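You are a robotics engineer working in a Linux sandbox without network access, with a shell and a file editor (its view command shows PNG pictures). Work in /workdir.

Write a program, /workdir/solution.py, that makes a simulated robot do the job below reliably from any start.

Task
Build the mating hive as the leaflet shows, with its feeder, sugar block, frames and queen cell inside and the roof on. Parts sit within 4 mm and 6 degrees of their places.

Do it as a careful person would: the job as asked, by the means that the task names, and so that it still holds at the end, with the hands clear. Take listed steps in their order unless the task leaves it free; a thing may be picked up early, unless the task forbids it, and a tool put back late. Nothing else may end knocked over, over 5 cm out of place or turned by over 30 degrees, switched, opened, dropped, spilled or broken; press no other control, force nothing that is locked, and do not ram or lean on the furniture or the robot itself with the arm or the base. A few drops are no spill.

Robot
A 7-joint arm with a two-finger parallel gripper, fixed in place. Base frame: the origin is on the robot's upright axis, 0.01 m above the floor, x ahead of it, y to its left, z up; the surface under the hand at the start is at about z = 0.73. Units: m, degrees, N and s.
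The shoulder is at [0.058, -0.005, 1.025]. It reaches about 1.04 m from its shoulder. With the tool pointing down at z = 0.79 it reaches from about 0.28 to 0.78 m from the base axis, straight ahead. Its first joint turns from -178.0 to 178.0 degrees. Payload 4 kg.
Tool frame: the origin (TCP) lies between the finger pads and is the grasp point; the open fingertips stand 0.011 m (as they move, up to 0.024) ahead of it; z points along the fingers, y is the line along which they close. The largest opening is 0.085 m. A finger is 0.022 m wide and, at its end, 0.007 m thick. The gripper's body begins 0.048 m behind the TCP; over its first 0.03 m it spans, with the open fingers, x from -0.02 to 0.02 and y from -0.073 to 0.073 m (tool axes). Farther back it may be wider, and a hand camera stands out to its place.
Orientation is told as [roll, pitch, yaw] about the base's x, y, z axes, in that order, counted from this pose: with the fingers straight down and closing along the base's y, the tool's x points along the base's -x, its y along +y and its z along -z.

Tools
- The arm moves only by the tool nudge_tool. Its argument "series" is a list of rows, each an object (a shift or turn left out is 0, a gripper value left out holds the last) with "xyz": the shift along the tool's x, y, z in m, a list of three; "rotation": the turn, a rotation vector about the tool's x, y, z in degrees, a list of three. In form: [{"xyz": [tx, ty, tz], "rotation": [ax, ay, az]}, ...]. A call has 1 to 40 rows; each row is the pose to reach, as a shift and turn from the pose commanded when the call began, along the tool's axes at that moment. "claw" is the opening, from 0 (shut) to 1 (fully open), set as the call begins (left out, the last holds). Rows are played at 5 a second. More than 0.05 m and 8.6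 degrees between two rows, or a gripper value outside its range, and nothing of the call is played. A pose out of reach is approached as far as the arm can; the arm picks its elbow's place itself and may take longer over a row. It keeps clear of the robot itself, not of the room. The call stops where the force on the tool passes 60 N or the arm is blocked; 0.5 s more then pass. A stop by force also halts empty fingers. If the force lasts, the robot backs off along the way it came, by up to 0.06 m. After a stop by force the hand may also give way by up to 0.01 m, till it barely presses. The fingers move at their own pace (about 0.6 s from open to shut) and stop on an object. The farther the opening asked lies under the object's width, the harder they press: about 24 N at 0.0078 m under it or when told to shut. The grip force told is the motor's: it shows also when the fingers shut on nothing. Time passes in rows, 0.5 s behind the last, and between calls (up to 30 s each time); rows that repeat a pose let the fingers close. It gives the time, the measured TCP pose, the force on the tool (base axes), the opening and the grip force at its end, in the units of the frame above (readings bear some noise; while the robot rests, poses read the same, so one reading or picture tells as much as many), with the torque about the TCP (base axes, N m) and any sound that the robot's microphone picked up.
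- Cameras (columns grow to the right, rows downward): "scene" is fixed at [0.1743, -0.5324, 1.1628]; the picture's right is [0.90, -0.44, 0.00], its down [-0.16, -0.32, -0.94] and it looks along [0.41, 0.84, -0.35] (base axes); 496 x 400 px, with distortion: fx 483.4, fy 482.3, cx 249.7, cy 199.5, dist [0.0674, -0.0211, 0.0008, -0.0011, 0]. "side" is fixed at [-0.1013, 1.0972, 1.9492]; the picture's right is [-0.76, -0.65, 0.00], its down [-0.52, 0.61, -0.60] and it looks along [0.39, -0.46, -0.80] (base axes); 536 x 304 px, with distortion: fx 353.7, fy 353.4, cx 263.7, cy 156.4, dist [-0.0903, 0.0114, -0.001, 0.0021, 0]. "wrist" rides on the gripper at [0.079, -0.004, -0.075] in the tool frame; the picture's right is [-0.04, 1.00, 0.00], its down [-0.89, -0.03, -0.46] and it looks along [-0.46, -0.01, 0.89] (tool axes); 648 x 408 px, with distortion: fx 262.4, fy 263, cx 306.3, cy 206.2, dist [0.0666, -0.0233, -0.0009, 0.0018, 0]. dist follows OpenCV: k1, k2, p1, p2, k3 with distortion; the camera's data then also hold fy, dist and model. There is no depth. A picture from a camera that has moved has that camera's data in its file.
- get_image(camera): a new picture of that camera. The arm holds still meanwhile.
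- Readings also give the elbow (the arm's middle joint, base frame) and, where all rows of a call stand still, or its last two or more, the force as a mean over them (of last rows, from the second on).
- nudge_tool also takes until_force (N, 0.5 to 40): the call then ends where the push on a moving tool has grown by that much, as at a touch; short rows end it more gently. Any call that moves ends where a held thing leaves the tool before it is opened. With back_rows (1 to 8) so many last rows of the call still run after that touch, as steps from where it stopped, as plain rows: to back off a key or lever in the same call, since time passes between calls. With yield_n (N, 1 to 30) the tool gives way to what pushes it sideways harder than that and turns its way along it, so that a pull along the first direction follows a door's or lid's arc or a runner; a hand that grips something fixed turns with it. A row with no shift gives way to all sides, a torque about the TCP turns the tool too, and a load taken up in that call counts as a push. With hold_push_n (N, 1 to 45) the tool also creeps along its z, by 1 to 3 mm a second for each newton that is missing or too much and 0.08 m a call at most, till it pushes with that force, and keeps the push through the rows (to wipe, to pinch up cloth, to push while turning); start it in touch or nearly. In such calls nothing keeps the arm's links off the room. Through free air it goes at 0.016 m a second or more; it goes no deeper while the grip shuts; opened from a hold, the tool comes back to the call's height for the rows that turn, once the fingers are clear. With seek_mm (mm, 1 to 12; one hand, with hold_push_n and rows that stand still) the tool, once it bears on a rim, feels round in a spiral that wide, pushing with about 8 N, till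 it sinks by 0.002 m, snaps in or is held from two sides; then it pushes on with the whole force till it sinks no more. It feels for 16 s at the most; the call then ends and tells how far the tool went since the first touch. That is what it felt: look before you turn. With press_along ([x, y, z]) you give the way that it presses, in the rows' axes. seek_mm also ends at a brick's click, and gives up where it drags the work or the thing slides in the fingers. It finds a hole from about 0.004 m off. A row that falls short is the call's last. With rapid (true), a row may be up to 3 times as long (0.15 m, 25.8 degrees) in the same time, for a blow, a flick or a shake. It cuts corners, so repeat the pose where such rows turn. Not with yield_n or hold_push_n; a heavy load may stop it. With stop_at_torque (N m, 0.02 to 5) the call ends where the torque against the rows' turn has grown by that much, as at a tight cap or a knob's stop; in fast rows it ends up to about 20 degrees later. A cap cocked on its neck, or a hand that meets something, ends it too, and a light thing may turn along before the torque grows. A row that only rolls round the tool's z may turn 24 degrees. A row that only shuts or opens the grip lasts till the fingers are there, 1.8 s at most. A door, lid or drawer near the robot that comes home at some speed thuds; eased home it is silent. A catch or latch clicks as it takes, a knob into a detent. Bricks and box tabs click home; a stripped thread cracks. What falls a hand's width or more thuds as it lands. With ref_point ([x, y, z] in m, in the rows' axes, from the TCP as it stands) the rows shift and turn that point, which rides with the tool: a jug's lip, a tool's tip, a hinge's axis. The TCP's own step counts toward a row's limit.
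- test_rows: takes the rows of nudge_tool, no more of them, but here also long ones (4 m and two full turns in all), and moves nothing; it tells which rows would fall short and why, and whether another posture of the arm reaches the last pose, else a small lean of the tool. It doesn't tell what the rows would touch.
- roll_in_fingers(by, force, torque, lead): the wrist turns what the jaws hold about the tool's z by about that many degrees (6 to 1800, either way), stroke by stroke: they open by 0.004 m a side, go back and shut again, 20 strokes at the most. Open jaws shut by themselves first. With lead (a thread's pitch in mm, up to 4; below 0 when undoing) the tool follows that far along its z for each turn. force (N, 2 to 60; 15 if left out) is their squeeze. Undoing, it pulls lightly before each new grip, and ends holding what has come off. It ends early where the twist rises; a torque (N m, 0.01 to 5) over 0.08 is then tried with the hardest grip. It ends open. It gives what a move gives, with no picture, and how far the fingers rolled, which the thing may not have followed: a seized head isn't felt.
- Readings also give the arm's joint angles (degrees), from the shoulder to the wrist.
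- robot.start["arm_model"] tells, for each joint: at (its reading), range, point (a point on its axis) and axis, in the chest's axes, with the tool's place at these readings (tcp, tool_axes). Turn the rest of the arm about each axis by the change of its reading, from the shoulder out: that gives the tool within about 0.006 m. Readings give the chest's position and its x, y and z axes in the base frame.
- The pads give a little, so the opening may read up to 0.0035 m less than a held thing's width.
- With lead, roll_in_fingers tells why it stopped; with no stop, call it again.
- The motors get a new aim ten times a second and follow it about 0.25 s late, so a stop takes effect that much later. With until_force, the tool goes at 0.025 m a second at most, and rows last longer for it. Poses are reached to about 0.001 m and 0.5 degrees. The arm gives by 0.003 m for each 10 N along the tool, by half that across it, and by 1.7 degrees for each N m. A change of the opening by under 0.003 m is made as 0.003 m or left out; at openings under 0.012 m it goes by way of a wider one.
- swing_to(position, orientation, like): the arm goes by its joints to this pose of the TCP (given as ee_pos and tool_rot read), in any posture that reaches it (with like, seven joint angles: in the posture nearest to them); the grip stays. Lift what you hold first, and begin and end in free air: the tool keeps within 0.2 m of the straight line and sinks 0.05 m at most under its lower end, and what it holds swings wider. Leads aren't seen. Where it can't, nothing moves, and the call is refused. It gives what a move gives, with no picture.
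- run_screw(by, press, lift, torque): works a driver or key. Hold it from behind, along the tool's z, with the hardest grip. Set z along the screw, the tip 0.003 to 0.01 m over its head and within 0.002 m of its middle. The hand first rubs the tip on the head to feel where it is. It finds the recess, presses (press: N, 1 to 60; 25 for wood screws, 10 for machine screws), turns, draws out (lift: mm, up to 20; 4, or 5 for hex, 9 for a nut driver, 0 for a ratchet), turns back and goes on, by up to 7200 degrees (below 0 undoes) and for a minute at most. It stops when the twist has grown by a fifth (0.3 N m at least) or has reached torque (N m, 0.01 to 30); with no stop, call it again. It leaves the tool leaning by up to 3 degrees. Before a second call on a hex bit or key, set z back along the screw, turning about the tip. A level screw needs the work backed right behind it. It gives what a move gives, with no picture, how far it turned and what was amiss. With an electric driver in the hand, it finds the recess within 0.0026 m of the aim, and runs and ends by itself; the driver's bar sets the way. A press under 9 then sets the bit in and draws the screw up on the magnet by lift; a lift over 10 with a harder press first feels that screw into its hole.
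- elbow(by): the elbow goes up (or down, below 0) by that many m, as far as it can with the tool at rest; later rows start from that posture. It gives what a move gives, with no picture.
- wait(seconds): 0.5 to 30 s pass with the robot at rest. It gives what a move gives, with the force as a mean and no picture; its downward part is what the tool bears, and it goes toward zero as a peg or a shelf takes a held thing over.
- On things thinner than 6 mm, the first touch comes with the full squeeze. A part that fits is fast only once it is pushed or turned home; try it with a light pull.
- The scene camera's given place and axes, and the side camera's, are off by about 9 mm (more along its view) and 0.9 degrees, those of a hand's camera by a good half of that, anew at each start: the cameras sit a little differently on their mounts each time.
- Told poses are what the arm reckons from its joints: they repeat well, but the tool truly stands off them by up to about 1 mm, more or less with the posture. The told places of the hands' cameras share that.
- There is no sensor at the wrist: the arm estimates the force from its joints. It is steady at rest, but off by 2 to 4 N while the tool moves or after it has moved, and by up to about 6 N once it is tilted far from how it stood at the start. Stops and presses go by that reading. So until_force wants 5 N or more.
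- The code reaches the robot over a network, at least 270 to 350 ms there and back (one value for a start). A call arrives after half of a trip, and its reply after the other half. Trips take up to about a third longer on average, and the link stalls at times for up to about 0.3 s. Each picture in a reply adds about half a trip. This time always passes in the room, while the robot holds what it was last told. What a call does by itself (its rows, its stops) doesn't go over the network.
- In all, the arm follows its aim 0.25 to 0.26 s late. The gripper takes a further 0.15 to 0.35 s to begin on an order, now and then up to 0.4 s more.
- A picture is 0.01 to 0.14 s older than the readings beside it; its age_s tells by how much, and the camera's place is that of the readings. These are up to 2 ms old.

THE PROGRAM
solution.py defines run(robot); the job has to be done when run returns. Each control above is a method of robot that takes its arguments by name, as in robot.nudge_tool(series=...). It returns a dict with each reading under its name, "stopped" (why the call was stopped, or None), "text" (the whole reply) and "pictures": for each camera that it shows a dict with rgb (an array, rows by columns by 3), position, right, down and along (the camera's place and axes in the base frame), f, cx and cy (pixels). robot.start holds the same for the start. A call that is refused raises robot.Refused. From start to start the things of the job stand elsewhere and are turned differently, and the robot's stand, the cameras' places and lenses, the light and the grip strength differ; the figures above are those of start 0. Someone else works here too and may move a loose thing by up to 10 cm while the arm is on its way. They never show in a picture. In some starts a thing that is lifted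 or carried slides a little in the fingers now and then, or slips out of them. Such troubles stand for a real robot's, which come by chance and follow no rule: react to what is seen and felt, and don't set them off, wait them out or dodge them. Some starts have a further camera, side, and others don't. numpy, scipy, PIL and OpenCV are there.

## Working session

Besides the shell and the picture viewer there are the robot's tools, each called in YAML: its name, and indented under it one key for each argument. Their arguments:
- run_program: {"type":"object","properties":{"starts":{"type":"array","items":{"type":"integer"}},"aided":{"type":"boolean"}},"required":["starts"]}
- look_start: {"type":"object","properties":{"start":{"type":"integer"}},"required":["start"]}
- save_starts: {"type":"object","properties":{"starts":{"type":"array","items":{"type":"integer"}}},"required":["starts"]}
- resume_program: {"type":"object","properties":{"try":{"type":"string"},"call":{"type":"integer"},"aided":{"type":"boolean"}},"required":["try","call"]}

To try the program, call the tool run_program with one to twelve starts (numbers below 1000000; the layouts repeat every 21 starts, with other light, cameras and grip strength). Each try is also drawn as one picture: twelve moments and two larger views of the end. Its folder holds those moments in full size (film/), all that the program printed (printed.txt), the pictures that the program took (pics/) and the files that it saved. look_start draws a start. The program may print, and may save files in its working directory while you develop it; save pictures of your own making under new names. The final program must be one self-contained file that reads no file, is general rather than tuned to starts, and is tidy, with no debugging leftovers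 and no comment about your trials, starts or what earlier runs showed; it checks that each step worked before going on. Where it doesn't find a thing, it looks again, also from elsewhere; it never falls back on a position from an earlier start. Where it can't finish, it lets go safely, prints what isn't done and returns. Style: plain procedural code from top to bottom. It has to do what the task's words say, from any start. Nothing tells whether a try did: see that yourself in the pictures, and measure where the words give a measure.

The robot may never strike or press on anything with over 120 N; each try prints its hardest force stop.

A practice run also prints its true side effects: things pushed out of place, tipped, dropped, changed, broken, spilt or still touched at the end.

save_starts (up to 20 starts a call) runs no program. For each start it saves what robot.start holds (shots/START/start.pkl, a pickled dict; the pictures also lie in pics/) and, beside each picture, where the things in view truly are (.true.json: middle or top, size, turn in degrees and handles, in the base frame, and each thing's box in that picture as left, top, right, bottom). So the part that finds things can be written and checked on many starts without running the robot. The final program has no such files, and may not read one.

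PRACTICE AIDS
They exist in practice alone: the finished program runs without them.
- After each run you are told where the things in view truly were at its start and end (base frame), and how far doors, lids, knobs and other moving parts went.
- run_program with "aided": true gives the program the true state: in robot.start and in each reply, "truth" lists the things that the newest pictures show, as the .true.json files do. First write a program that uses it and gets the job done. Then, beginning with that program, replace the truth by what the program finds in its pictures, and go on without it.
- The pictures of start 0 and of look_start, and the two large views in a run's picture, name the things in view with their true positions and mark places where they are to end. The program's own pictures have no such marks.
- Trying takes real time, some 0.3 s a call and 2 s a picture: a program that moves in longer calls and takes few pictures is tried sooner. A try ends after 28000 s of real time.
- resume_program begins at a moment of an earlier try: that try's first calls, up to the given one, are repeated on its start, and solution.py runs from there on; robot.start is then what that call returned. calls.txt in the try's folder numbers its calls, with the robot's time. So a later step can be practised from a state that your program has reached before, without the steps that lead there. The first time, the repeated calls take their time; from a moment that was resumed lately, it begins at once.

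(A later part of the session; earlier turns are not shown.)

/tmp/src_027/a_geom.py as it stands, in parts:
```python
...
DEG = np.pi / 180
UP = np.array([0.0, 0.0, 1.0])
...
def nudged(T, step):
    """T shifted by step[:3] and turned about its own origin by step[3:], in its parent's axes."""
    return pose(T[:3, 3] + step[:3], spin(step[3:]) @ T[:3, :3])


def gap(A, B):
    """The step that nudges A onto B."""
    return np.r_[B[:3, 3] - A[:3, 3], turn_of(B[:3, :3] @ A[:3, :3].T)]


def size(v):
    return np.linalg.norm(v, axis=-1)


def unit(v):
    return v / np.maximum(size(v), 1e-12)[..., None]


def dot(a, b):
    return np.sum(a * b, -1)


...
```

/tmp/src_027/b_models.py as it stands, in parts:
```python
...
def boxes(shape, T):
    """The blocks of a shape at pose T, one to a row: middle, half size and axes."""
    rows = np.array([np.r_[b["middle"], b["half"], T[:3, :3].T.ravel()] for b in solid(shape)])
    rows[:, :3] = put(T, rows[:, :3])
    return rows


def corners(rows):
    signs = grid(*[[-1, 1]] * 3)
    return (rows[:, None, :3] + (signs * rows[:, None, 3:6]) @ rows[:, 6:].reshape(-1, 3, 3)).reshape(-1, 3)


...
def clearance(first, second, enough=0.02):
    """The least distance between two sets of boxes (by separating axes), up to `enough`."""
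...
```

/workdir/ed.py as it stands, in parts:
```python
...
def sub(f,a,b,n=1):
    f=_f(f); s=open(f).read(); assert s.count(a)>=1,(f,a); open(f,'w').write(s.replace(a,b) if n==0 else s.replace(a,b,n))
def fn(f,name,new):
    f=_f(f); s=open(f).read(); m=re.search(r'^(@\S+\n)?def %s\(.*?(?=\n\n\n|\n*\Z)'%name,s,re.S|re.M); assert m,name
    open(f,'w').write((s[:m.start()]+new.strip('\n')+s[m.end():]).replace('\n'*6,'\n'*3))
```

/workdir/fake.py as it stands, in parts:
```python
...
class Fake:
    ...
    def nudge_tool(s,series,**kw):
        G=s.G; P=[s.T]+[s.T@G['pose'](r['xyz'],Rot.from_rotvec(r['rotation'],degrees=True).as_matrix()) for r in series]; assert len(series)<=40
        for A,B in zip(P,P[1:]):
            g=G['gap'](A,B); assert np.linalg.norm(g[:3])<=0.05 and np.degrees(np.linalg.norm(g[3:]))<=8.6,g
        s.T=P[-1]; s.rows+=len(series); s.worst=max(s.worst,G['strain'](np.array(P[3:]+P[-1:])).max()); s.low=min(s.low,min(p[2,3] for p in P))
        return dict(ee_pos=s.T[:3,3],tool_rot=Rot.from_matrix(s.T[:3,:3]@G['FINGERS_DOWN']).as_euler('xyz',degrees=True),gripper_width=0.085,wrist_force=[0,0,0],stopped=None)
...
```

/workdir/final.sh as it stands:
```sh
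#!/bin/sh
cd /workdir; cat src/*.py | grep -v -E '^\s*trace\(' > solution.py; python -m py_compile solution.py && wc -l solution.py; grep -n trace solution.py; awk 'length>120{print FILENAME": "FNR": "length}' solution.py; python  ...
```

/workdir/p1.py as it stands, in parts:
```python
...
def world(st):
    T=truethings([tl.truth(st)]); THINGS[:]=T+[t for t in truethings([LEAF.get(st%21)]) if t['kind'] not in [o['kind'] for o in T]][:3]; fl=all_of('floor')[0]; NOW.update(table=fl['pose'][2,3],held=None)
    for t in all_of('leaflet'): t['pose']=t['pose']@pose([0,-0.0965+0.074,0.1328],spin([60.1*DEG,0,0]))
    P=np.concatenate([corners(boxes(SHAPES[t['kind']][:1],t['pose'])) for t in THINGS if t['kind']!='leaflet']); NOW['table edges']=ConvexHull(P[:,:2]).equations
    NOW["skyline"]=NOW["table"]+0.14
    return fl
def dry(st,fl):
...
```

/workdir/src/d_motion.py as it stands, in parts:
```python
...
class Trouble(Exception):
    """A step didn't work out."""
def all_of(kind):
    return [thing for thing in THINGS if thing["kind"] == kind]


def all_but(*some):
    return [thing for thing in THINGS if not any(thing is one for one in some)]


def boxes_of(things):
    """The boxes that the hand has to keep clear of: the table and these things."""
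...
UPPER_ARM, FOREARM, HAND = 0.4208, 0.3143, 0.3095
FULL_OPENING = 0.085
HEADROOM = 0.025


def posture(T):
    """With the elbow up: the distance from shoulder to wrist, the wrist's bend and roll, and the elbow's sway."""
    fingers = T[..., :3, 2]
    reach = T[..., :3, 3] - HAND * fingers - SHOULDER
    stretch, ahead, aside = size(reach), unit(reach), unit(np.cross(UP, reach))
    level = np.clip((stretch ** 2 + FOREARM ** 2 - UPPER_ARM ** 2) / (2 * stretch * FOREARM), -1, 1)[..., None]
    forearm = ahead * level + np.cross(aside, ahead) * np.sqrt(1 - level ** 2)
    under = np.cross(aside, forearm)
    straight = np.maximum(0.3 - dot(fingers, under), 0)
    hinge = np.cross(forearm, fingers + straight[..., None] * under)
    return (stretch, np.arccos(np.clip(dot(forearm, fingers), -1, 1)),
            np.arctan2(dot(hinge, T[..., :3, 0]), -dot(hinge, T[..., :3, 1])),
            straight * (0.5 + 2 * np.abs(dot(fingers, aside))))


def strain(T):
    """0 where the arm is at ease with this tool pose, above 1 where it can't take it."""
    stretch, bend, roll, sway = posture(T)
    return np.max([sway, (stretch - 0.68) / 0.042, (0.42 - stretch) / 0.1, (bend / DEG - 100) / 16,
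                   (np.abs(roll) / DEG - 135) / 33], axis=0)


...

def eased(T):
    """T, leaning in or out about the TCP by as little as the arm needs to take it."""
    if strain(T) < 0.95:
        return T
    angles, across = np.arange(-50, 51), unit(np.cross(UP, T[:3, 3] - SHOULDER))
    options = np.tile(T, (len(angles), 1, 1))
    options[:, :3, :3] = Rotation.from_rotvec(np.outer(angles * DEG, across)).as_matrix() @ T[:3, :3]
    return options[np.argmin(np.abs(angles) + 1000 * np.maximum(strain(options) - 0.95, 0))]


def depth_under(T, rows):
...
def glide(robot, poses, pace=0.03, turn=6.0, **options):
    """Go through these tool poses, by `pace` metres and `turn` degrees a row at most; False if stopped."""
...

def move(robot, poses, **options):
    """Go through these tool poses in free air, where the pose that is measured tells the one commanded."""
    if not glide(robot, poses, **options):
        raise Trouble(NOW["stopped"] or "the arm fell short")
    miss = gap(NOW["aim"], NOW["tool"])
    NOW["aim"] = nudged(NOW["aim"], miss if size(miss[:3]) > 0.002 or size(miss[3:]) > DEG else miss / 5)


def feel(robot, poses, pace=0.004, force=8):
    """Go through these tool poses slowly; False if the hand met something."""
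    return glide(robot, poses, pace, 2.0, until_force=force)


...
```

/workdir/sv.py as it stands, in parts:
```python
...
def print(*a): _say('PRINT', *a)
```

resume_program:
  try: "027_start153"
  call: 387

```text
start 153: the program crashed; ended at 922 s after 6 calls; force stops 0; side effects: nuc frame2 is still touched; picture: runs/030_start153/film.png
truly, at the start (base frame, m): hive floor middle [0.409, 0.405, 0.804], turned -25.0 degrees; notched hive wall middle [0.198, 0.643, 0.801], turned 145.0 degrees; notched hive wall middle [0.224, 0.68, 0.801], turned 145.0 degrees; entrance wall middle [0.053, 0.609, 0.801], turned -35.0 degrees; end wall middle [0.119, 0.564, 0.801], turned -35.0 degrees; comb frame middle [0.086, 0.586, 0.795], turned 145.0 degrees; comb frame middle [0.152, 0.541, 0.795], turned 145.0 degrees; comb frame middle [0.218, 0.495, 0.795], turned 145.0 degrees; queen excluder middle [0.185, 0.518, 0.795], turned 145.0 degrees; hive feeder middle [0.46, 0.522, 0.772], turned 66.0 degrees; sugar block middle [0.234, 0.307, 0.779], turned 127.0 degrees; inner cover middle [0.597, 0.108, 0.754], turned -32.0 degrees; queen cell middle [0.636, 0.487, 0.764], turned -89.0 degrees; feed hole bung middle [0.382, 0.204, 0.781], turned -139.0 degrees; hive roof middle [0.822, 0.279, 0.775], turned 70.0 degrees; hive parts stand middle [0.164, 0.593, 0.758], turned -35.0 degrees
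truly, at the end (base frame, m): hive floor middle [0.41, 0.405, 0.804], turned -26.0 degrees; notched hive wall middle [0.45, 0.452, 0.809], turned -26.0 degrees; notched hive wall middle [0.399, 0.344, 0.809], turned -25.0 degrees; entrance wall middle [0.329, 0.443, 0.809], turned -26.0 degrees; end wall middle [0.519, 0.353, 0.809], turned -26.0 degrees; comb frame middle [0.356, 0.43, 0.815], turned 155.0 degrees; comb frame middle [0.13, 0.541, 0.976], turned 145.0 degrees; comb frame middle [0.389, 0.414, 0.815], turned 154.0 degrees; queen excluder middle [0.188, 0.516, 0.795], turned 145.0 degrees; sugar block middle [0.492, 0.365, 0.799], turned 154.0 degrees; inner cover middle [0.597, 0.108, 0.754], turned -32.0 degrees; queen cell middle [0.636, 0.487, 0.764], turned -89.0 degrees; feed hole bung middle [0.382, 0.204, 0.781], turned -139.0 degrees; hive roof middle [0.822, 0.279, 0.775], turned 70.0 degrees; hive parts stand middle [0.164, 0.593, 0.758], turned -35.0 degrees
start [0.0724, 0.4806, 0.9834] [78.7, 14.7, -97.3] [109.5, 58.8, -20.1, 75.7, 67.7, 116.6, -71.8] ["out of reach, approached as far as the arm can: row 3 (row 3: the arm would meet the robot's body; short by 0.023 m and 5.0 degrees)"]
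elbow [0.0725, 0.4806, 0.9834] [78.7, 14.7, -97.3] [109.5, 58.8, -20.2, 75.7, 67.7, 116.6, -71.8] ['out of reach, approached as far as the arm can: row 1']
elbow [0.0725, 0.4806, 0.9835] [78.7, 14.7, -97.3] [109.5, 58.8, -20.2, 75.7, 67.7, 116.6, -71.8] ['out of reach, approached as far as the arm can: row 1']
elbow- [0.0725, 0.4806, 0.9835] [78.7, 14.7, -97.3] [109.5, 58.8, -20.2, 75.7, 67.7, 116.6, -71.8] []
elbow [0.0725, 0.4806, 0.9835] [78.7, 14.7, -97.3] [109.5, 58.8, -20.2, 75.7, 67.7, 116.6, -71.8] ['out of reach, approached as far as the arm can: row 1']
up [0.0725, 0.4802, 1.0098] [78.6, 14.7, -97.3] [109.6, 56.2, -20.1, 75.4, 68.0, 117.8, -69.2] ["out of reach, approached as far as the arm can: row 3 (row 3: the arm would meet the robot's body; short by 0.004 m and 0.0 degrees)"]
Traceback (most recent call last):
  File "solution.py", line 17, in run
    r=robot.swing_to(position=r["ee_pos"],orientation=r["tool_rot"],like=[90,20,0,85,0,70,j[6]]); show("swing",r)
Refused: it found no way there; nothing moved
```

```bash
cd /workdir && cat > solution.py <<'E'
import numpy as np
from scipy.spatial.transform import Rotation
FD=np.diag([-1.,1,-1])
def show(tag,r):
    print(tag,r["ee_pos"],r["tool_rot"],r["joint angles"],r["elbow"],[l[40:] for l in r["text"].splitlines() if "reach" in l or "stop" in l])
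def run(robot):
    s=robot.start; show("start",s)
    R=Rotation.from_euler("xyz",s["tool_rot"],degrees=True).as_matrix()@FD
    up=R.T@np.array([0,0,1.])
    ax=np.cross([0,0,1.],-up); ax/=np.linalg.norm(ax)
    for k in range(3):
        r=robot.nudge_tool(series=[dict(xyz=(up*0.003*k).tolist(),rotation=(ax*3*k).tolist()) for k in range(1,4)]); show("lean",r)
        r=robot.elbow(by=0.15); show("elbow",r)
    r=robot.elbow(by=0.01); show("elbow small",r)
    j=r["joint angles"]
    try:
        r=robot.swing_to(position=r["ee_pos"],orientation=r["tool_rot"],like=[90,20,0,85,0,70,j[6]]); show("swing",r)
    except robot.Refused as e: print(e)
E
```

```text
(no output)
```

resume_program:
  try: "027_start153"
  call: 387

```text
start 153: the program ran to its end; ended at 925 s after 8 calls; force stops 0; side effects: nuc frame2 is still touched; picture: runs/031_start153/film.png
truly, at the start (base frame, m): hive floor middle [0.409, 0.405, 0.804], turned -25.0 degrees; notched hive wall middle [0.198, 0.643, 0.801], turned 145.0 degrees; notched hive wall middle [0.224, 0.68, 0.801], turned 145.0 degrees; entrance wall middle [0.053, 0.609, 0.801], turned -35.0 degrees; end wall middle [0.119, 0.564, 0.801], turned -35.0 degrees; comb frame middle [0.086, 0.586, 0.795], turned 145.0 degrees; comb frame middle [0.152, 0.541, 0.795], turned 145.0 degrees; comb frame middle [0.218, 0.495, 0.795], turned 145.0 degrees; queen excluder middle [0.185, 0.518, 0.795], turned 145.0 degrees; hive feeder middle [0.46, 0.522, 0.772], turned 66.0 degrees; sugar block middle [0.234, 0.307, 0.779], turned 127.0 degrees; inner cover middle [0.597, 0.108, 0.754], turned -32.0 degrees; queen cell middle [0.636, 0.487, 0.764], turned -89.0 degrees; feed hole bung middle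 [0.382, 0.204, 0.781], turned -139.0 degrees; hive roof middle [0.822, 0.279, 0.775], turned 70.0 degrees; hive parts stand middle [0.164, 0.593, 0.758], turned -35.0 degrees
truly, at the end (base frame, m): hive floor middle [0.41, 0.405, 0.804], turned -26.0 degrees; notched hive wall middle [0.45, 0.452, 0.809], turned -26.0 degrees; notched hive wall middle [0.399, 0.344, 0.809], turned -25.0 degrees; entrance wall middle [0.329, 0.443, 0.809], turned -26.0 degrees; end wall middle [0.519, 0.353, 0.809], turned -26.0 degrees; comb frame middle [0.356, 0.43, 0.815], turned 155.0 degrees; comb frame middle [0.113, 0.543, 0.957], turned 137.0 degrees; comb frame middle [0.389, 0.414, 0.815], turned 154.0 degrees; queen excluder middle [0.188, 0.516, 0.795], turned 145.0 degrees; hive feeder middle [0.492, 0.366, 0.788], turned 154.0 degrees; sugar block middle [0.492, 0.365, 0.799], turned 154.0 degrees; inner cover middle [0.597, 0.108, 0.754], turned -32.0 degrees; queen cell middle [0.636, 0.487, 0.764], turned -89.0 degrees; feed hole bung middle [0.382, 0.204, 0.781], turned -139.0 degrees; hive roof middle [0.822, 0.279, 0.775], turned 70.0 degrees; hive parts stand middle [0.164, 0.593, 0.758], turned -35.0 degrees
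start [0.0724, 0.4806, 0.9834] [78.7, 14.7, -97.3] [109.5, 58.8, -20.1, 75.7, 67.7, 116.6, -71.8] [-0.0548, 0.34, 1.2451] ["rm can: row 3 (row 3: the arm would meet the robot's body; short by 0.023 m and 5.0 degrees)"]
lean [0.0726, 0.4803, 0.9929] [69.4, 14.3, -99.7] [109.6, 52.3, -17.5, 76.6, 61.8, 109.6, -68.2] [-0.046, 0.315, 1.2828] []
elbow [0.0725, 0.4803, 0.993] [69.4, 14.3, -99.7] [109.6, 52.4, -17.6, 76.5, 61.8, 109.7, -68.3] [-0.046, 0.315, 1.2828] ['rm can: row 1']
lean [0.0737, 0.4803, 1.0015] [60.3, 13.5, -101.7] [108.3, 46.5, -16.4, 77.3, 56.6, 103.7, -64.5] [-0.03, 0.2909, 1.316] []
elbow [0.0738, 0.4803, 1.0015] [60.3, 13.6, -101.7] [108.3, 46.5, -16.5, 77.3, 56.7, 103.7, -64.5] [-0.03, 0.2909, 1.316] ['rm can: row 1']
lean [0.0761, 0.4805, 1.0107] [51.1, 12.1, -103.8] [103.8, 41.6, -19.4, 77.5, 52.6, 99.7, -60.8] [-0.0011, 0.271, 1.341] []
elbow [0.076, 0.4805, 1.0107] [51.1, 12.2, -103.8] [103.8, 41.6, -19.3, 77.5, 52.7, 99.7, -60.9] [-0.0011, 0.271, 1.341] ['rm can: row 1']
elbow small [0.076, 0.4805, 1.0108] [51.1, 12.2, -103.8] [103.8, 41.6, -19.3, 77.5, 52.7, 99.7, -60.9] [-0.0011, 0.271, 1.341] []
it found no way there; nothing moved
```

```bash
cd /workdir && cp -r src /tmp/src_031 && python - <<'E'
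from ed import *
fn('d','posture','''def posture(T):
    """With the elbow up: the distance from shoulder to wrist, the wrist's bend and roll, and the elbow's sway."""
    fingers = T[..., :3, 2]
    reach = T[..., :3, 3] - HAND * fingers - SHOULDER
    stretch, ahead, aside = size(reach), unit(reach), unit(np.cross(UP, reach))
    level = np.clip((stretch ** 2 + FOREARM ** 2 - UPPER_ARM ** 2) / (2 * stretch * FOREARM), -1, 1)[..., None]
    forearm = ahead * level + np.cross(aside, ahead) * np.sqrt(1 - level ** 2)
    under, sideways = np.cross(aside, forearm), np.abs(dot(fingers, aside))
    straight = np.maximum(0.3 - dot(fingers, under), 0)
    hinge = np.cross(forearm, fingers + straight[..., None] * under)
    return (stretch, np.arccos(np.clip(dot(forearm, fingers), -1, 1)) + ELBOW_LAG * sideways,
            np.arctan2(dot(hinge, T[..., :3, 0]), -dot(hinge, T[..., :3, 1])), straight * (0.5 + 2 * sideways))
''')
sub('d','''FULL_OPENING = 0.085
''','''ELBOW_LAG = 14 * DEG  # what the wrist bends more when the fingers point sideways, as the elbow stays behind
FULL_OPENING = 0.085
''')
fn('d','eased','''def eased(T):
    """T, leaning in or out or else toward upright about the TCP, by as little as the arm needs to take it."""
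    if strain(T) < 0.95:
        return T
    turns = np.r_[np.outer(np.arange(-50, 51), unit(np.cross(UP, T[:3, 3] - SHOULDER))),
                  np.outer(np.arange(50), np.cross(UP, T[:3, 2]))]
    options = np.tile(T, (len(turns), 1, 1))
    options[:, :3, :3] = Rotation.from_rotvec(turns * DEG).as_matrix() @ T[:3, :3]
    return options[np.argmin(size(turns) + 1000 * np.maximum(strain(options) - 0.95, 0))]
''')
fn('d','move','''def move(robot, poses, **options):
    """Go through these tool poses in free air, where the pose that is measured tells the one commanded."""
    if not glide(robot, poses, **options):
        if NOW["stopped"]:
            raise Trouble(NOW["stopped"])
        if abs(NOW["joints"][5]) > 113:
            feel(robot, [nudged(NOW["aim"], np.r_[0.01 * UP, 10 * DEG * np.cross(UP, NOW["aim"][:3, 2])])])
        raise Trouble("the arm fell short")
    miss = gap(NOW["aim"], NOW["tool"])
    NOW["aim"] = nudged(NOW["aim"], miss if size(miss[:3]) > 0.002 or size(miss[3:]) > DEG else miss / 5)
''')
E
./final.sh; cat src/a_geom.py; cat p1.py | head -50; grep -n "" runs/027_start153/calls.txt | sed -n 300,326p
```

```text
1924 solution.py
python3.13: No module named pyflakes
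"""Builds the mating hive, part by part in the order of the leaflet.

The hand's camera finds the things by fitting their shapes to the edges in its pictures. For each part the program
chooses a grip that the arm can take at both ends of the way, feels the part into its place and looks how it sits
before it goes on. A part that has been moved, or has slipped out, is sought and taken anew.
"""
import functools
import itertools
import re

import cv2
import numpy as np
from scipy.spatial import ConvexHull, cKDTree
from scipy.spatial.transform import Rotation

MM = 0.001
DEG = np.pi / 180
UP = np.array([0.0, 0.0, 1.0])
FINGERS_DOWN = np.diag([-1.0, 1.0, -1.0])


# ---------------------------------------------------------------- poses (4 x 4 matrices)

def pose(position=(0, 0, 0), axes=np.eye(3)):
    T = np.eye(4)
    T[:3, :3], T[:3, 3] = axes, position
    return T


def spin(vector):
    return cv2.Rodrigues(np.array(vector, float))[0]


def turn_of(axes):
    return Rotation.from_matrix(axes[:3, :3]).as_rotvec()


def upright(position, yaw=0.0):
    return pose(position, spin([0, 0, yaw]))


def yaw_of(T):
    return np.arctan2(T[1, 0] - T[0, 1], T[0, 0] + T[1, 1])


def inv(T):
    return pose(-T[:3, :3].T @ T[:3, 3], T[:3, :3].T)


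def put(T, points):
    return points @ T[:3, :3].T + T[:3, 3]


def shifted(T, by):
    return pose(T[:3, 3] + by, T[:3, :3])


def raised(T, by):
    return shifted(T, UP * by)


def nudged(T, step):
    """T shifted by step[:3] and turned about its own origin by step[3:], in its parent's axes."""
    return pose(T[:3, 3] + step[:3], spin(step[3:]) @ T[:3, :3])


def gap(A, B):
    """The step that nudges A onto B."""
    return np.r_[B[:3, 3] - A[:3, 3], turn_of(B[:3, :3] @ A[:3, :3].T)]


def size(v):
    return np.linalg.norm(v, axis=-1)


def unit(v):
    return v / np.maximum(size(v), 1e-12)[..., None]


def dot(a, b):
    return np.sum(a * b, -1)


def grid(*axes):
    return np.stack(np.meshgrid(*axes, indexing="ij"), -1).reshape(-1, len(axes))
exec(open('vt.py').read())
LEAF={}
for d in glob.glob('runs/0*_start*'):
    try: L=pickle.load(open(d+'/log.pkl','rb'))
    except Exception: continue
    if isinstance(L[0],tuple): LEAF.setdefault(int(d.split('start')[1])%21,[]).extend(t for l in L for t in l[2].get('truth') or [] if t['name'] in('leaflet','hive parts stand','plug block'))
def world(st):
    T=truethings([tl.truth(st)]); THINGS[:]=T+[t for t in truethings([LEAF.get(st%21)]) if t['kind'] not in [o['kind'] for o in T]][:3]; fl=all_of('floor')[0]; NOW.update(table=fl['pose'][2,3],held=None)
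    for t in all_of('leaflet'): t['pose']=t['pose']@pose([0,-0.0965+0.074,0.1328],spin([60.1*DEG,0,0]))
    P=np.concatenate([corners(boxes(SHAPES[t['kind']][:1],t['pose'])) for t in THINGS if t['kind']!='leaflet']); NOW['table edges']=ConvexHull(P[:,:2]).equations
    NOW["skyline"]=NOW["table"]+0.14
    return fl
def dry(st,fl):
    out=[]
    SS=steps_in_order()
    for n,step in enumerate(SS):
        kind=step[0]; s=kind[:4]
        if not all_of(kind): continue
        for k in range(4):
            m=next_move(SS[n:])
            if not m: s+=' XXX'; t=[t for t in all_of(kind) if 'seat' not in t][0]; P=hive_places(step)[0]; break
            t=m['thing']; P=m['place']; G=m['grasp']['tool']; s+=' %.0f/%.0f%s'%(m['cost'],np.degrees(np.arccos(-G[2,2])),'*' if m['grasp']['width']!=GRIPS[kind][0]['width'] else '')
            if 'way' in m: s+=' PSLIDE by %s %s'%(t['kind'],(gap(m['way'][0],m['way'][-1])*K6)[[0,1,5]].round()); relocate(fl,m['way'][-1]); continue
            t['pose']=pose_of(P)
            if not m.get('parking'): break
            s+=' P'+(P['base'] or {'kind':'t'})['kind'][0]
        t['seat']=P['seat']; t['pose']=pose_of(P); out.append(s)
    return out
if __name__=='__main__':
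  for st in map(int,sys.argv[1:] or range(21)):
    t0=time.time(); fl=world(st); print(st,'L' if all_of('leaflet') else '-',' | '.join(o for o in dry(st,fl) if 'X' in o or 'P' in o or '*' in o or int(o.split()[1].split('/')[0])>6),'%.0fs'%(time.time()-t0))
300:300 695.9 s elbow
301:301 696.3 s get_image
302:302 701.0 s nudge_tool
303:303 701.3 s get_image
304:304 703.9 s nudge_tool
305:305 706.9 s nudge_tool
306:306 707.2 s get_image
307:307 709.2 s nudge_tool
308:308 711.9 s nudge_tool
309:309 712.2 s get_image
310:310 716.1 s nudge_tool
311:311 717.6 s nudge_tool
312:312 717.9 s get_image
313:313 719.8 s nudge_tool
314:314 721.2 s nudge_tool
315:315 723.1 s nudge_tool
316:316 726.0 s nudge_tool
317:317 726.4 s get_image
318:318 732.5 s nudge_tool
319:319 732.9 s get_image
320:320 735.9 s nudge_tool
321:321 737.3 s elbow
322:322 737.7 s get_image
323:323 762.8 s nudge_tool
324:324 770.3 s nudge_tool
325:325 770.6 s get_image
326:326 772.5 s nudge_tool
```

```bash
cd /workdir && (timeout 560 python p1.py 0 1 2 3 4 5 6 7 8 9 10 > /tmp/pa.txt 2>&1 & timeout 560 python p1.py 11 12 13 14 15 16 17 18 19 20 > /tmp/pb.txt 2>&1; wait); cat /tmp/pa.txt /tmp/pb.txt | cut -c1-220; cat mk.sh; cat sm.sh
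```

```text
0 L cove 2/0* 4s
1 L  2s
2 L  2s
3 L cove 0/0* 2s
4 L side 6/0* 3s
5 L suga 27/50 Pt 2/10 | side 8/20* | side 9/30* | cove 15/0 Pt 1/10 | roof 8/50* 4s
6 L roof 5/30* 2s
7 L side 39/30* Pf 18/0 Pf 6/15* | side 8/35 | roof 2/10* 2s
8 L feed 9/10 | side 7/15* | side 8/25* 3s
9 L feed 16/15* | side 7/10 2s
10 L side 21/5 Pf 6/10* | cove 0/0* | quee 11/10 | roof 6/40* 3s
11 L entr 1/5* PSLIDE by floor [-15.   0.  36.] 11/40 | side 10/5* | side 0/0 PSLIDE by side wall [-60. -75. -27.] 10/15* | roof 7/40* 20s
12 L side 6/10* | cove 0/0* 2s
13 L feed 13/30* | side 8/15 | side 7/35 2s
14 L entr 7/30 | roof 5/30* 2s
15 L side 8/20* | side 8/25* | roof 16/20 Pt 2/10* 2s
16 L cove 1/5* | roof 5/30* 2s
17 L roof 2/15* 2s
18 L side 7/15* | side 8/25* 2s
19 L side 8/20* | side 9/30* | roof 3/20* 1s
20 L side 7/0 | side 18/15* Pf 0/0 | roof 6/35* 2s
#!/bin/sh
cd /workdir; cat src/*.py "$@" > solution.py; python -m py_compile solution.py && wc -l solution.py
#!/bin/sh
# short account of the steps that needed more than one go
for d in "$@"; do echo "$d:"; awk '/PLAN/{k=substr($4,3,3); s=s " <" k ($0~/PARK/?"P":"") ($0~/SLIDE/?"S":"") ">"; n++} /lowered/{s=s " " $5 ($6=="STOP"?"!":""); n++} /SLID /{s=s " s"} /PRINT/{s=s " T"; n++} /SOUGHT/{s=s " SK"} /neighbour/{s=s " NB"; n++} /PLACED/{if(n>3) print "  " $1, s; s=""; n=0} END{if(n>1) print "  END", s}' $d/trace.txt | cut -c1-260; done
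```

```bash
cd /workdir && cp solution.py /tmp/sol_now.py && head -20 vt.py && cat > p7.py <<'E'
exec(open('p1.py').read().split("if __name__")[0])
# perturbed layouts: whole scene shifted/turned a little about the robot, each thing turned and shifted
def perturb(seed):
    rng=np.random.default_rng(seed)
    for k in range(200):
        fl=world(seed%21)
        W=nudged(np.eye(4),np.r_[rng.uniform(-.03,.03,2),0,0,0,rng.uniform(-.1,.1)])
        for t in THINGS: t['pose']=W@t['pose']
        for t in THINGS:
            if t['kind'] in('floor','feeder','sugar block','cover','roof'):
                old=t['pose']
                for j in range(30):
                    a=0.4 if t['kind']=='floor' else 3
                    t['pose']=nudged(old,np.r_[rng.uniform(-.02,.02,2),0,0,0,rng.uniform(-a,a)])
                    if clearance(boxes(SHAPES[t['kind']],t['pose']),boxes_of(all_but(t))[1:])>0.02: break
                else: t['pose']=old
        P=np.concatenate([corners(boxes(SHAPES[t['kind']][:1],t['pose'])) for t in THINGS if t['kind']!='leaflet']); NOW['table edges']=ConvexHull(P[:,:2]).equations
        return fl
for seed in range(int(sys.argv[1]),int(sys.argv[2])):
    t0=time.time(); fl=perturb(seed); r=size(fl['pose'][:2,3]); rr=size(all_of('roof')[0]['pose'][:2,3])
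    print(seed,seed%21,'hive %.2f roof %.2f'%(r,rr),' | '.join(o for o in dry(seed,fl) if 'X' in o or 'P' in o),'%.0fs'%(time.time()-t0),flush=True)
E
```

```text
import os; os.environ['OMP_NUM_THREADS']='1'; os.environ['OPENBLAS_NUM_THREADS']='1'
import glob, pickle, sys, time, tl
for _f in sorted(glob.glob('/workdir/src/*.py')): exec(compile(open(_f).read(),_f,'exec'))
np.set_printoptions(precision=2,suppress=True,linewidth=170)
KIND={'hive floor':'floor','notched hive wall':'side wall','entrance wall':'entrance wall','end wall':'end wall','comb frame':'frame','queen excluder':'excluder','hive feeder':'feeder','sugar block':'sugar block','inner cover':'cover','queen cell':'queen cell','feed hole bung':'bung','hive roof':'roof','plug block':'plug block','hive parts stand':'stand','leaflet':'leaflet'}
def loadrun(d,build=True):
    L=pickle.load(open(d+'/log.pkl','rb')); files=sorted(glob.glob(d+'/pics/*_wrist.png')); st=L[0][2]; V=[]
    tool=pose(st['ee_pos'],Rotation.from_euler('xyz',st['tool_rot'],degrees=True).as_matrix()@FINGERS_DOWN)
    NOW['mount']=inv(tool)@camera_pose(st['pictures']['wrist']); NOW['eye fix']=np.eye(4)
    G=[l for l in L if l[0]=='get_image' and 'wrist' in l[2]['pictures']]; files=files[len(files)-len(G):]
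    for f,(n,kw,r,x) in zip(files,G):
        shot=dict(r['pictures']['wrist'],file=f,tag=x['tag'],truth=r.get('truth'),width=x['width']); V.append(getview(shot) if build else shot)
    return L,V
def getview(shot):
    shot=dict(shot,rgb=cv2.imread(shot['file'])[:,:,::-1].copy()); v=make_view(shot,shot['width']); v.update(shot=shot,tag=shot['tag'],truth=shot['truth']); return v
def truethings(lists):
    T={}
    for l in lists:
        for t in l or []:
            if t['name'] in KIND:
```

```bash
cd /workdir && (nohup python p7.py 0 84 > /tmp/p7a.txt 2>&1 &) ; sleep 3; ./mk.sh dev.py
```

```text
2024 solution.py
```

resume_program:
  try: "027_start153"
  call: 316
  aided: true

```text
start 153: the program crashed; ended at 726 s after 0 calls; force stops 0; side effects: none; picture: runs/032_start153/film.png
truly, at the start (base frame, m): hive floor middle [0.409, 0.405, 0.804], turned -25.0 degrees; notched hive wall middle [0.198, 0.643, 0.801], turned 145.0 degrees; notched hive wall middle [0.224, 0.68, 0.801], turned 145.0 degrees; entrance wall middle [0.053, 0.609, 0.801], turned -35.0 degrees; end wall middle [0.119, 0.564, 0.801], turned -35.0 degrees; comb frame middle [0.086, 0.586, 0.795], turned 145.0 degrees; comb frame middle [0.152, 0.541, 0.795], turned 145.0 degrees; comb frame middle [0.218, 0.495, 0.795], turned 145.0 degrees; queen excluder middle [0.185, 0.518, 0.795], turned 145.0 degrees; hive feeder middle [0.46, 0.522, 0.772], turned 66.0 degrees; sugar block middle [0.234, 0.307, 0.779], turned 127.0 degrees; inner cover middle [0.597, 0.108, 0.754], turned -32.0 degrees; queen cell middle [0.636, 0.487, 0.764], turned -89.0 degrees; feed hole bung middle [0.382, 0.204, 0.781], turned -139.0 degrees; hive roof middle [0.822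, 0.279, 0.775], turned 70.0 degrees; hive parts stand middle [0.164, 0.593, 0.758], turned -35.0 degrees
truly, at the end (base frame, m): hive floor middle [0.41, 0.405, 0.804], turned -26.0 degrees; notched hive wall middle [0.45, 0.452, 0.809], turned -26.0 degrees; notched hive wall middle [0.399, 0.344, 0.809], turned -25.0 degrees; entrance wall middle [0.329, 0.443, 0.809], turned -26.0 degrees; end wall middle [0.519, 0.353, 0.809], turned -26.0 degrees; comb frame middle [0.356, 0.43, 0.815], turned 155.0 degrees; comb frame middle [0.163, 0.533, 0.794], turned 145.0 degrees; comb frame middle [0.389, 0.414, 0.815], turned 154.0 degrees; queen excluder middle [0.188, 0.516, 0.795], turned 145.0 degrees; hive feeder middle [0.492, 0.366, 0.788], turned 154.0 degrees; sugar block middle [0.492, 0.365, 0.799], turned 154.0 degrees; inner cover middle [0.597, 0.108, 0.754], turned -32.0 degrees; queen cell middle [0.636, 0.487, 0.764], turned -89.0 degrees; feed hole bung middle [0.382, 0.204, 0.781], turned -139.0 degrees; hive roof middle [0.822, 0.279, 0.775], turned 70.0 degrees; hive parts stand middle [0.164, 0.593, 0.758], turned -35.0 degrees
Traceback (most recent call last):
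  File "solution.py", line 2021, in run
    try: _run(L)
         ~~~~^^^
  File "solution.py", line 1939, in run
    NOW.update(aim=NOW["tool"], mount=inv(NOW["tool"]) @ camera_pose(robot.start["pictures"]["wrist"]))
                                                                     ~~~~~~~~~~~~~~~~~~~~~~~^^^^^^^^^
KeyError: 'wrist'

real 0 cpu 1 pictures 0 sim 0
Traceback (most recent call last):
  File "solution.py", line 2021, in run
    try: _run(L)
         ~~~~^^^
  File "solution.py", line 1939, in run
    NOW.update(aim=NOW["tool"], mount=inv(NOW["tool"]) @ camera_pose(robot.start["pictures"]["wrist"]))
                                                                     ~~~~~~~~~~~~~~~~~~~~~~~^^^^^^^^^
KeyError: 'wrist'

During handling of the above exception, another exception occurred:

Traceback (most recent call last):
  File "solution.py", line 2022, in run
    except Exception: _print(_tb.format_exc()[-700:]); _say(_tb.format_exc())
                                                       ~~~~^^^^^^^^^^^^^^^^^^
  File "solution.py", line 1956, in _say
    _TR.append('%4d %6.1f ' % (NOW['L'].calls, NOW['L'].t) + ' '.join(str(x) for x in a)); open('trace.txt', 'a').write(_TR[-1] + '\n')
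                               ~~~^^^^^
KeyError: 'L'
```

resume_program:
  try: "027_start153"
  call: 317
  aided: true

```text
start 153: the program crashed; ended at 727 s after 0 calls; force stops 0; side effects: none; picture: runs/033_start153/film.png
truly, at the start (base frame, m): hive floor middle [0.409, 0.405, 0.804], turned -25.0 degrees; notched hive wall middle [0.198, 0.643, 0.801], turned 145.0 degrees; notched hive wall middle [0.224, 0.68, 0.801], turned 145.0 degrees; entrance wall middle [0.053, 0.609, 0.801], turned -35.0 degrees; end wall middle [0.119, 0.564, 0.801], turned -35.0 degrees; comb frame middle [0.086, 0.586, 0.795], turned 145.0 degrees; comb frame middle [0.152, 0.541, 0.795], turned 145.0 degrees; comb frame middle [0.218, 0.495, 0.795], turned 145.0 degrees; queen excluder middle [0.185, 0.518, 0.795], turned 145.0 degrees; hive feeder middle [0.46, 0.522, 0.772], turned 66.0 degrees; sugar block middle [0.234, 0.307, 0.779], turned 127.0 degrees; inner cover middle [0.597, 0.108, 0.754], turned -32.0 degrees; queen cell middle [0.636, 0.487, 0.764], turned -89.0 degrees; feed hole bung middle [0.382, 0.204, 0.781], turned -139.0 degrees; hive roof middle [0.822, 0.279, 0.775], turned 70.0 degrees; hive parts stand middle [0.164, 0.593, 0.758], turned -35.0 degrees
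truly, at the end (base frame, m): hive floor middle [0.41, 0.405, 0.804], turned -26.0 degrees; notched hive wall middle [0.45, 0.452, 0.809], turned -26.0 degrees; notched hive wall middle [0.399, 0.344, 0.809], turned -25.0 degrees; entrance wall middle [0.329, 0.443, 0.809], turned -26.0 degrees; end wall middle [0.519, 0.353, 0.809], turned -26.0 degrees; comb frame middle [0.356, 0.43, 0.815], turned 155.0 degrees; comb frame middle [0.163, 0.533, 0.794], turned 145.0 degrees; comb frame middle [0.389, 0.414, 0.815], turned 154.0 degrees; queen excluder middle [0.188, 0.516, 0.795], turned 145.0 degrees; sugar block middle [0.492, 0.365, 0.799], turned 154.0 degrees; inner cover middle [0.597, 0.108, 0.754], turned -32.0 degrees; queen cell middle [0.636, 0.487, 0.764], turned -89.0 degrees; feed hole bung middle [0.382, 0.204, 0.781], turned -139.0 degrees; hive roof middle [0.822, 0.279, 0.775], turned 70.0 degrees; hive parts stand middle [0.164, 0.593, 0.758], turned -35.0 degrees
Traceback (most recent call last):
  File "solution.py", line 2021, in run
    try: _run(L)
         ~~~~^^^
  File "solution.py", line 1941, in run
    find_everything(robot)
    ~~~~~~~~~~~~~~~^^^^^^^
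  File "solution.py", line 1580, in find_everything
    scene = robot.start["pictures"]["scene"]
            ~~~~~~~~~~~~~~~~~~~~~~~^^^^^^^^^
KeyError: 'scene'

real 0 cpu 0 pictures 0 sim 0
Traceback (most recent call last):
  File "solution.py", line 2021, in run
    try: _run(L)
         ~~~~^^^
  File "solution.py", line 1941, in run
    find_everything(robot)
    ~~~~~~~~~~~~~~~^^^^^^^
  File "solution.py", line 1580, in find_everything
    scene = robot.start["pictures"]["scene"]
            ~~~~~~~~~~~~~~~~~~~~~~~^^^^^^^^^
KeyError: 'scene'

During handling of the above exception, another exception occurred:

Traceback (most recent call last):
  File "solution.py", line 2022, in run
    except Exception: _print(_tb.format_exc()[-700:]); _say(_tb.format_exc())
                                                       ~~~~^^^^^^^^^^^^^^^^^^
  File "solution.py", line 1956, in _say
    _TR.append('%4d %6.1f ' % (NOW['L'].calls, NOW['L'].t) + ' '.join(str(x) for x in a)); open('trace.txt', 'a').write(_TR[-1] + '\n')
                               ~~~^^^^^
KeyError: 'L'
```

```bash
cd /workdir && cut -c1-200 runs/033_start153/trace.txt | head -90; grep -c . /tmp/p7a.txt; grep XXX /tmp/p7a.txt | cut -c1-220
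```

```text
70
5 5 hive 0.78 roof 0.99 suga XXX | cove 17/5 Pt 1/10 50s
47 5 hive 0.78 roof 0.98 suga XXX | cove 16/5 Pt 1/10 87scut: runs/033_start153/trace.txt: No such file or directory
```

```bash
cd /workdir && cat dev.py | cut -c1-260; sed -n '/^def seek/,$p' src/g_find.py
```

```text
import pickle as _pickle, time as _time, traceback as _tb
np.set_printoptions(precision=1, suppress=True, linewidth=190, floatmode='fixed')
_run = run
_K6 = np.array([1e3, 1e3, 1e3, 57.3, 57.3, 57.3])
_TR = []
def _r(r): return '%.2f/%d/%.2f' % (r['support'], r['expected'], r['paint'])
def _say(*a):
    _TR.append('%4d %6.1f ' % (NOW['L'].calls, NOW['L'].t) + ' '.join(str(x) for x in a)); open('trace.txt', 'a').write(_TR[-1] + '\n')
def _own(T, g): return np.r_[g[:3] @ T[:3, :3], g[3:] @ T[:3, :3]] * _K6
def trace(what, *a):
    if what == 'grip':
        h = NOW['held']; tool = tool_of(NOW['view']); T = a[0][0]['pose']
        _say('  grip', '%d' % a[0][0]['expected'], *['%.2f' % r['sharp'] for r in a[0]], 'SLID %d %s' % (a[1], _own(tool, gap(T, a[0][a[1]]['pose']))) if a[1] else '', 'pic', NOW['L'].pics)
    elif what in ('confirm', 'track', 'guide', 'neighbour', 'gripped', 'examine'): _say(' ', what, a[0]['kind'], *[x for r in a[1:] for x in (_r(r), _own(a[0]['pose'], gap(a[0]['pose'], r['pose'])))], 'pic', NOW['L'].pics)
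    elif what == 'guesses': _say(' guesses', a[0]['kind'], *['%.2f%s' % (merit(r), 'L' * ('leaning' in r)) for r in sorted(a[1], key=merit)[::-1][:5]])
    elif what == 'floor': _say(' floor', _r(a[0]))
    elif what == 'known':
        TT = _truth(NOW['L'].truths); _say('KNOWN', len(THINGS), missing(), *['%s %s' % (t['kind'], e) for t in THINGS if (e := _err(t, TT)) is not None and (size(e[:3]) > 4 or abs(e[3]) > 2)])
    elif what == 'sought':
        t = dict(kind=a[0]['kind'], pose=a[1]['pose']); c = extent(t['kind'], t['pose']); c = (c.max(0) + c.min(0)) / 2
        _say('SOUGHT', t['kind'], _r(a[1]), gap(a[0]['pose'], t['pose']) * _K6, 'tilt %.0f' % np.degrees(np.arccos(np.clip(t['pose'][2, 2], -1, 1))), 'L' * ('leaning' in a[1]), 'true', [((np.array(q['t']['centre']) - c) * 1e3, q['t']['tilt']) for q in _truth(N
    elif what == 'closed': _say(' closed', '%.1f of %.1f' % (NOW['width'] * 1e3, a[1]['width'] * 1e3), 'F', NOW['force'])
    elif what == 'aim': _say(' aim', _own(a[0]['pose'], a[1]), 'arm', _own(a[0]['pose'], gap(NOW['aim'], NOW['tool'])), 'F', NOW['force'])
    elif what == 'lowered': _say(' lowered, left %.1f' % (a[2] * 1e3), 'free' if a[3] else 'STOP', _own(a[0]['pose'], gap(pose_of(a[1]), a[0]['pose'])), 'arm', _own(a[0]['pose'], gap(NOW['aim'], NOW['tool'])), 'F', NOW['force'])
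    elif what == 'plan':
        p = a[1]; _say('PLAN', a[0], p and 'cost %.1f width %.1f tilt %.0f %s' % (p['cost'], p['grasp']['width'] * 1e3, np.degrees(np.arccos(-p['grasp']['tool'][2, 2])), 'PARK' if p.get('parking') else 'SLIDE' if 'way' in p else ''), 'q', np.array(NOW['joints'
    elif what == 'placed':
        F = [t for t in _truth([NOW['L'].truth]) if t['kind'] == 'floor']
        for t in _truth([NOW['L'].truth]):
            if t['kind'] == a[0]['kind'] and size(t['pose'][:2, 3] - a[0]['pose'][:2, 3]) < 0.015: _say('PLACED', t['kind'], _own(a[0]['pose'], gap(a[0]['pose'], t['pose']))[:3], 'tilt', t['t']['tilt'], 'z', F and (t['pose'][2, 3] - F[0]['pose'][2, 3]).round(4
    elif what == 'calibrated': _say('CAL', *['%d' % (100 * merit(r)) for r in a[0]], 'discord %.1f' % a[1], gap(np.eye(4), NOW['eye fix']) * _K6, 'z %.4f' % a[2][2, 3])
    else: _say(what, *a)
_print = print
def print(*a): _print(*a); _say('PRINT', *a)
_KIND={'hive floor':'floor','notched hive wall':'side wall','entrance wall':'entrance wall','end wall':'end wall','comb frame':'frame','queen excluder':'excluder','hive feeder':'feeder','sugar block':'sugar block','inner cover':'cover','queen cell':'queen cell
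def _truth(lists):
    out = []
    for l in lists:
        new = []
        for t in l or []:
            if t['name'] in _KIND:
                k = _KIND[t['name']]; P = upright(np.r_[t['centre'][:2], t['foot_top_z'][0]], t['yaw'] * DEG)
                if k == 'floor': P = P @ pose([0.016, 0, 0])
                if k == 'leaflet': P = P @ pose([0, -0.0225, 0.1328], spin([60.1 * DEG, 0, 0]))
                new.append(dict(kind=k, pose=P, t=t))
        out = [o for o in out if not any(n['kind'] == o['kind'] and (n['kind'] not in ('frame', 'side wall') or size(n['pose'][:3, 3] - o['pose'][:3, 3]) < 0.015) for n in new)] + new
    return out
def _err(t, TT):
    c = [q for q in TT if q['kind'] == t['kind']]
    if not c: return None
    q = min(c, key=lambda q: size(q['pose'][:3, 3] - t['pose'][:3, 3])); g = gap(q['pose'], t['pose']) * _K6
    s = 360 / symmetries(t['kind'], np.eye(4)); a = 0 if t['kind'] in ROUND else (np.degrees(yaw_of(t['pose'] @ inv(q['pose']))) + s / 2) % s - s / 2
    return np.r_[g[:3], a]
class _Log:
    def __init__(s, robot):
        s._r = robot; s.Refused = robot.Refused; s.start = robot.start; s.log = [('start', {}, s._slim(robot.start), None)]; s.calls = 0; s.pics = 0; s.t = 0; s.truths = [robot.start.get('truth')]; s.truth = None
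    def _slim(s, r):
        r = dict(r); r['pictures'] = {k: {a: b for a, b in p.items() if a != 'rgb'} for k, p in r.get('pictures', {}).items()}; return r
    def __getattr__(s, name):
        def call(**kw):
            NOW['L'] = s
            r = getattr(s._r, name)(**kw); s.calls += 1; s.t = r.get('t', s.t); x = dict(tool=NOW.get('tool'), width=NOW.get('width'), tag=NOW.get('tag'))
            if name == 'get_image':
                s.pics += 1; s.truth = r.get('truth'); s.truths.append(s.truth)
                x.update(things=[dict(t, held=t is NOW['held']) for t in THINGS], fix=NOW['eye fix'], table=NOW['table'])
            s.log.append((name, kw, s._slim(r), x))
            odd = [l for l in r['text'].split('\n') if name != 'elbow' and any(w in l for w in ('sound', 'heard', 'thud', 'click', 'out of reach'))]
            if odd or (r.get('stopped') and 'row\'s line' not in r['stopped']): _say('!!', name, r.get('stopped'), odd)
            return r
        return call
def run(robot):
    L = _Log(robot); t0 = _time.time()
    try: _run(L)
    except Exception: _print(_tb.format_exc()[-700:]); _say(_tb.format_exc())
    finally:
        _pickle.dump(L.log, open('log.pkl', 'wb')); _print('real', round(_time.time() - t0), 'cpu', round(_time.process_time()), 'pictures', L.pics, 'sim', round(L.t))
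def seek(robot, thing):
    """Find a thing that isn't where it was: first around that place, then all over the table."""
    thing["lost"] = True
    middle = np.r_[thing["pose"][:2, 3], NOW["table"]]
    result = recognise(look_around(robot, middle + 0.04 * UP, 0.32, 3), thing, middle, 0.22)
    if not result:
        result = recognise(survey(robot), thing, work_spot(), 0.7)
    if not result:
        raise Trouble(f"the {thing['kind']} isn't to be seen")
    trace("sought", thing, result)
    relocate(thing, as_fallen(thing["kind"], result["pose"], thing["pose"]))
    del thing["lost"]


def review(robot, T):
    """Check by the last picture that the loose things around T haven't been moved."""
    for thing in all_but(NOW["held"], *all_of("leaflet")):
        before = thing["pose"]
        if "seat" not in thing and "lost" not in thing and near(before, T, 0.3):
            result = measure([NOW["view"]], thing, before, 0.005, RESTING)
            if result["expected"] > 25 and result["support"] < 0.35:
                trace("neighbour", thing, result)
                seek(robot, thing)
                if not near(before, thing["pose"], 0.012):
                    return False
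    return True


def missing():
    return [kind for k, kind in enumerate(WANTED) if WANTED[:k + 1].count(kind) > len(all_of(kind))]


def discover(views, kind, least):
    """Add a thing of this kind to those known, if its fit has this merit; the stand is known by the parts in it."""
    bearing, radius = polar(all_of("floor")[0]["pose"])[:2]
    behind_hive = from_polar(bearing, radius + 0.27, NOW["table"])[:3, 3], 0.3
    area = behind_hive if kind == "leaflet" else (work_spot(), 0.7)
    result = recognise(views, dict(kind="full stand" if kind == "stand" else kind), *area)
    if not result or merit(result) < least:
        return
    THINGS.append(dict(kind=kind, pose=result["pose"]))
    if kind == "stand":
        THINGS.extend(dict(kind=part, pose=result["pose"] @ pose(slot))
                      for part in ("frame", "excluder") for slot in slots_for(part))


def calibrate(views, floor):
    """Find how the camera sits on the hand, and the table's height, from views of the hive's floor."""
    T = floor["pose"]
    for depths in (np.arange(-3, 4) * 0.008, [0]):
        results = [max((measure([view], floor, shifted(T, depth * eye_of(view)[:3, 2]), 0.012, ROUGH)
                        for depth in depths), key=merit) for view in views]
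        good = [k for k, result in enumerate(results) if merit(result) > 0.45 and result["expected"] > 100]
        if len(good) < 4:
            return False
        NOW["eye fix"], T, discord = hand_eye([views[k] for k in good], [results[k] for k in good], T)
    trace("calibrated", results, discord, T)
    floor["pose"], NOW["table"] = T, T[2, 3]
    return discord < 2.5


def find_floor(robot, views):
    """Find the hive's floor in these views and set the camera right by it; gives the further views taken."""
    floor, levels = dict(kind="floor"), [pose(work_spot() + z * UP) for z in (-0.008, 0.012)]
    results = [result for view in views for result in sweep([view], floor, levels, 0.6, ROUGH)]
    if not results:
        return []
    trace("floor", max(results, key=lambda r: merit(r) * min(r["expected"], 250)))
    floor["pose"] = max(results, key=lambda r: merit(r) * min(r["expected"], 250))["pose"]
    closer = look_around(robot, floor["pose"][:3, 3] + 0.06 * UP, 0.27, 5)
    if calibrate(views + closer, floor):
        THINGS.append(floor)
    else:
        NOW["eye fix"] = np.eye(4)
    return closer


def find_everything(robot):
    """Look the table over, from farther and nearer, until all things of the job are known."""
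    scene = robot.start["pictures"]["scene"]
    middle = scene["position"] + np.array(scene["along"]) * (0.8 - scene["position"][2]) / scene["along"][2]
    NOW["bearing"] = polar(pose(middle))[0]
    update_hive()
    move(robot, [raised(NOW["aim"], 0.08)])
    unwind(robot, from_polar(NOW["bearing"] - 52 * DEG, 0.5, 1.1))
    set_opening(robot, FULL_OPENING)
    for farther, least in ((0.0, 0.52), (-0.06, 0.45), (0.07, 0.4), (0.0, 0.0)):
        views = survey(robot, farther)
        if not THINGS:
            views += find_floor(robot, views)
        for kind in missing() if THINGS else []:
            discover(views, kind, least)
        if not missing():
            break
    trace("known")
    if lacking := set(missing()) - {"leaflet", "plug block"}:
        raise Trouble("not to be seen: " + ", ".join(sorted(lacking)))
    footprints = np.concatenate([extent(t["kind"], t["pose"]) for t in THINGS if t["kind"] != "leaflet"])
    NOW["table edges"] = ConvexHull(footprints[:, :2]).equations
```

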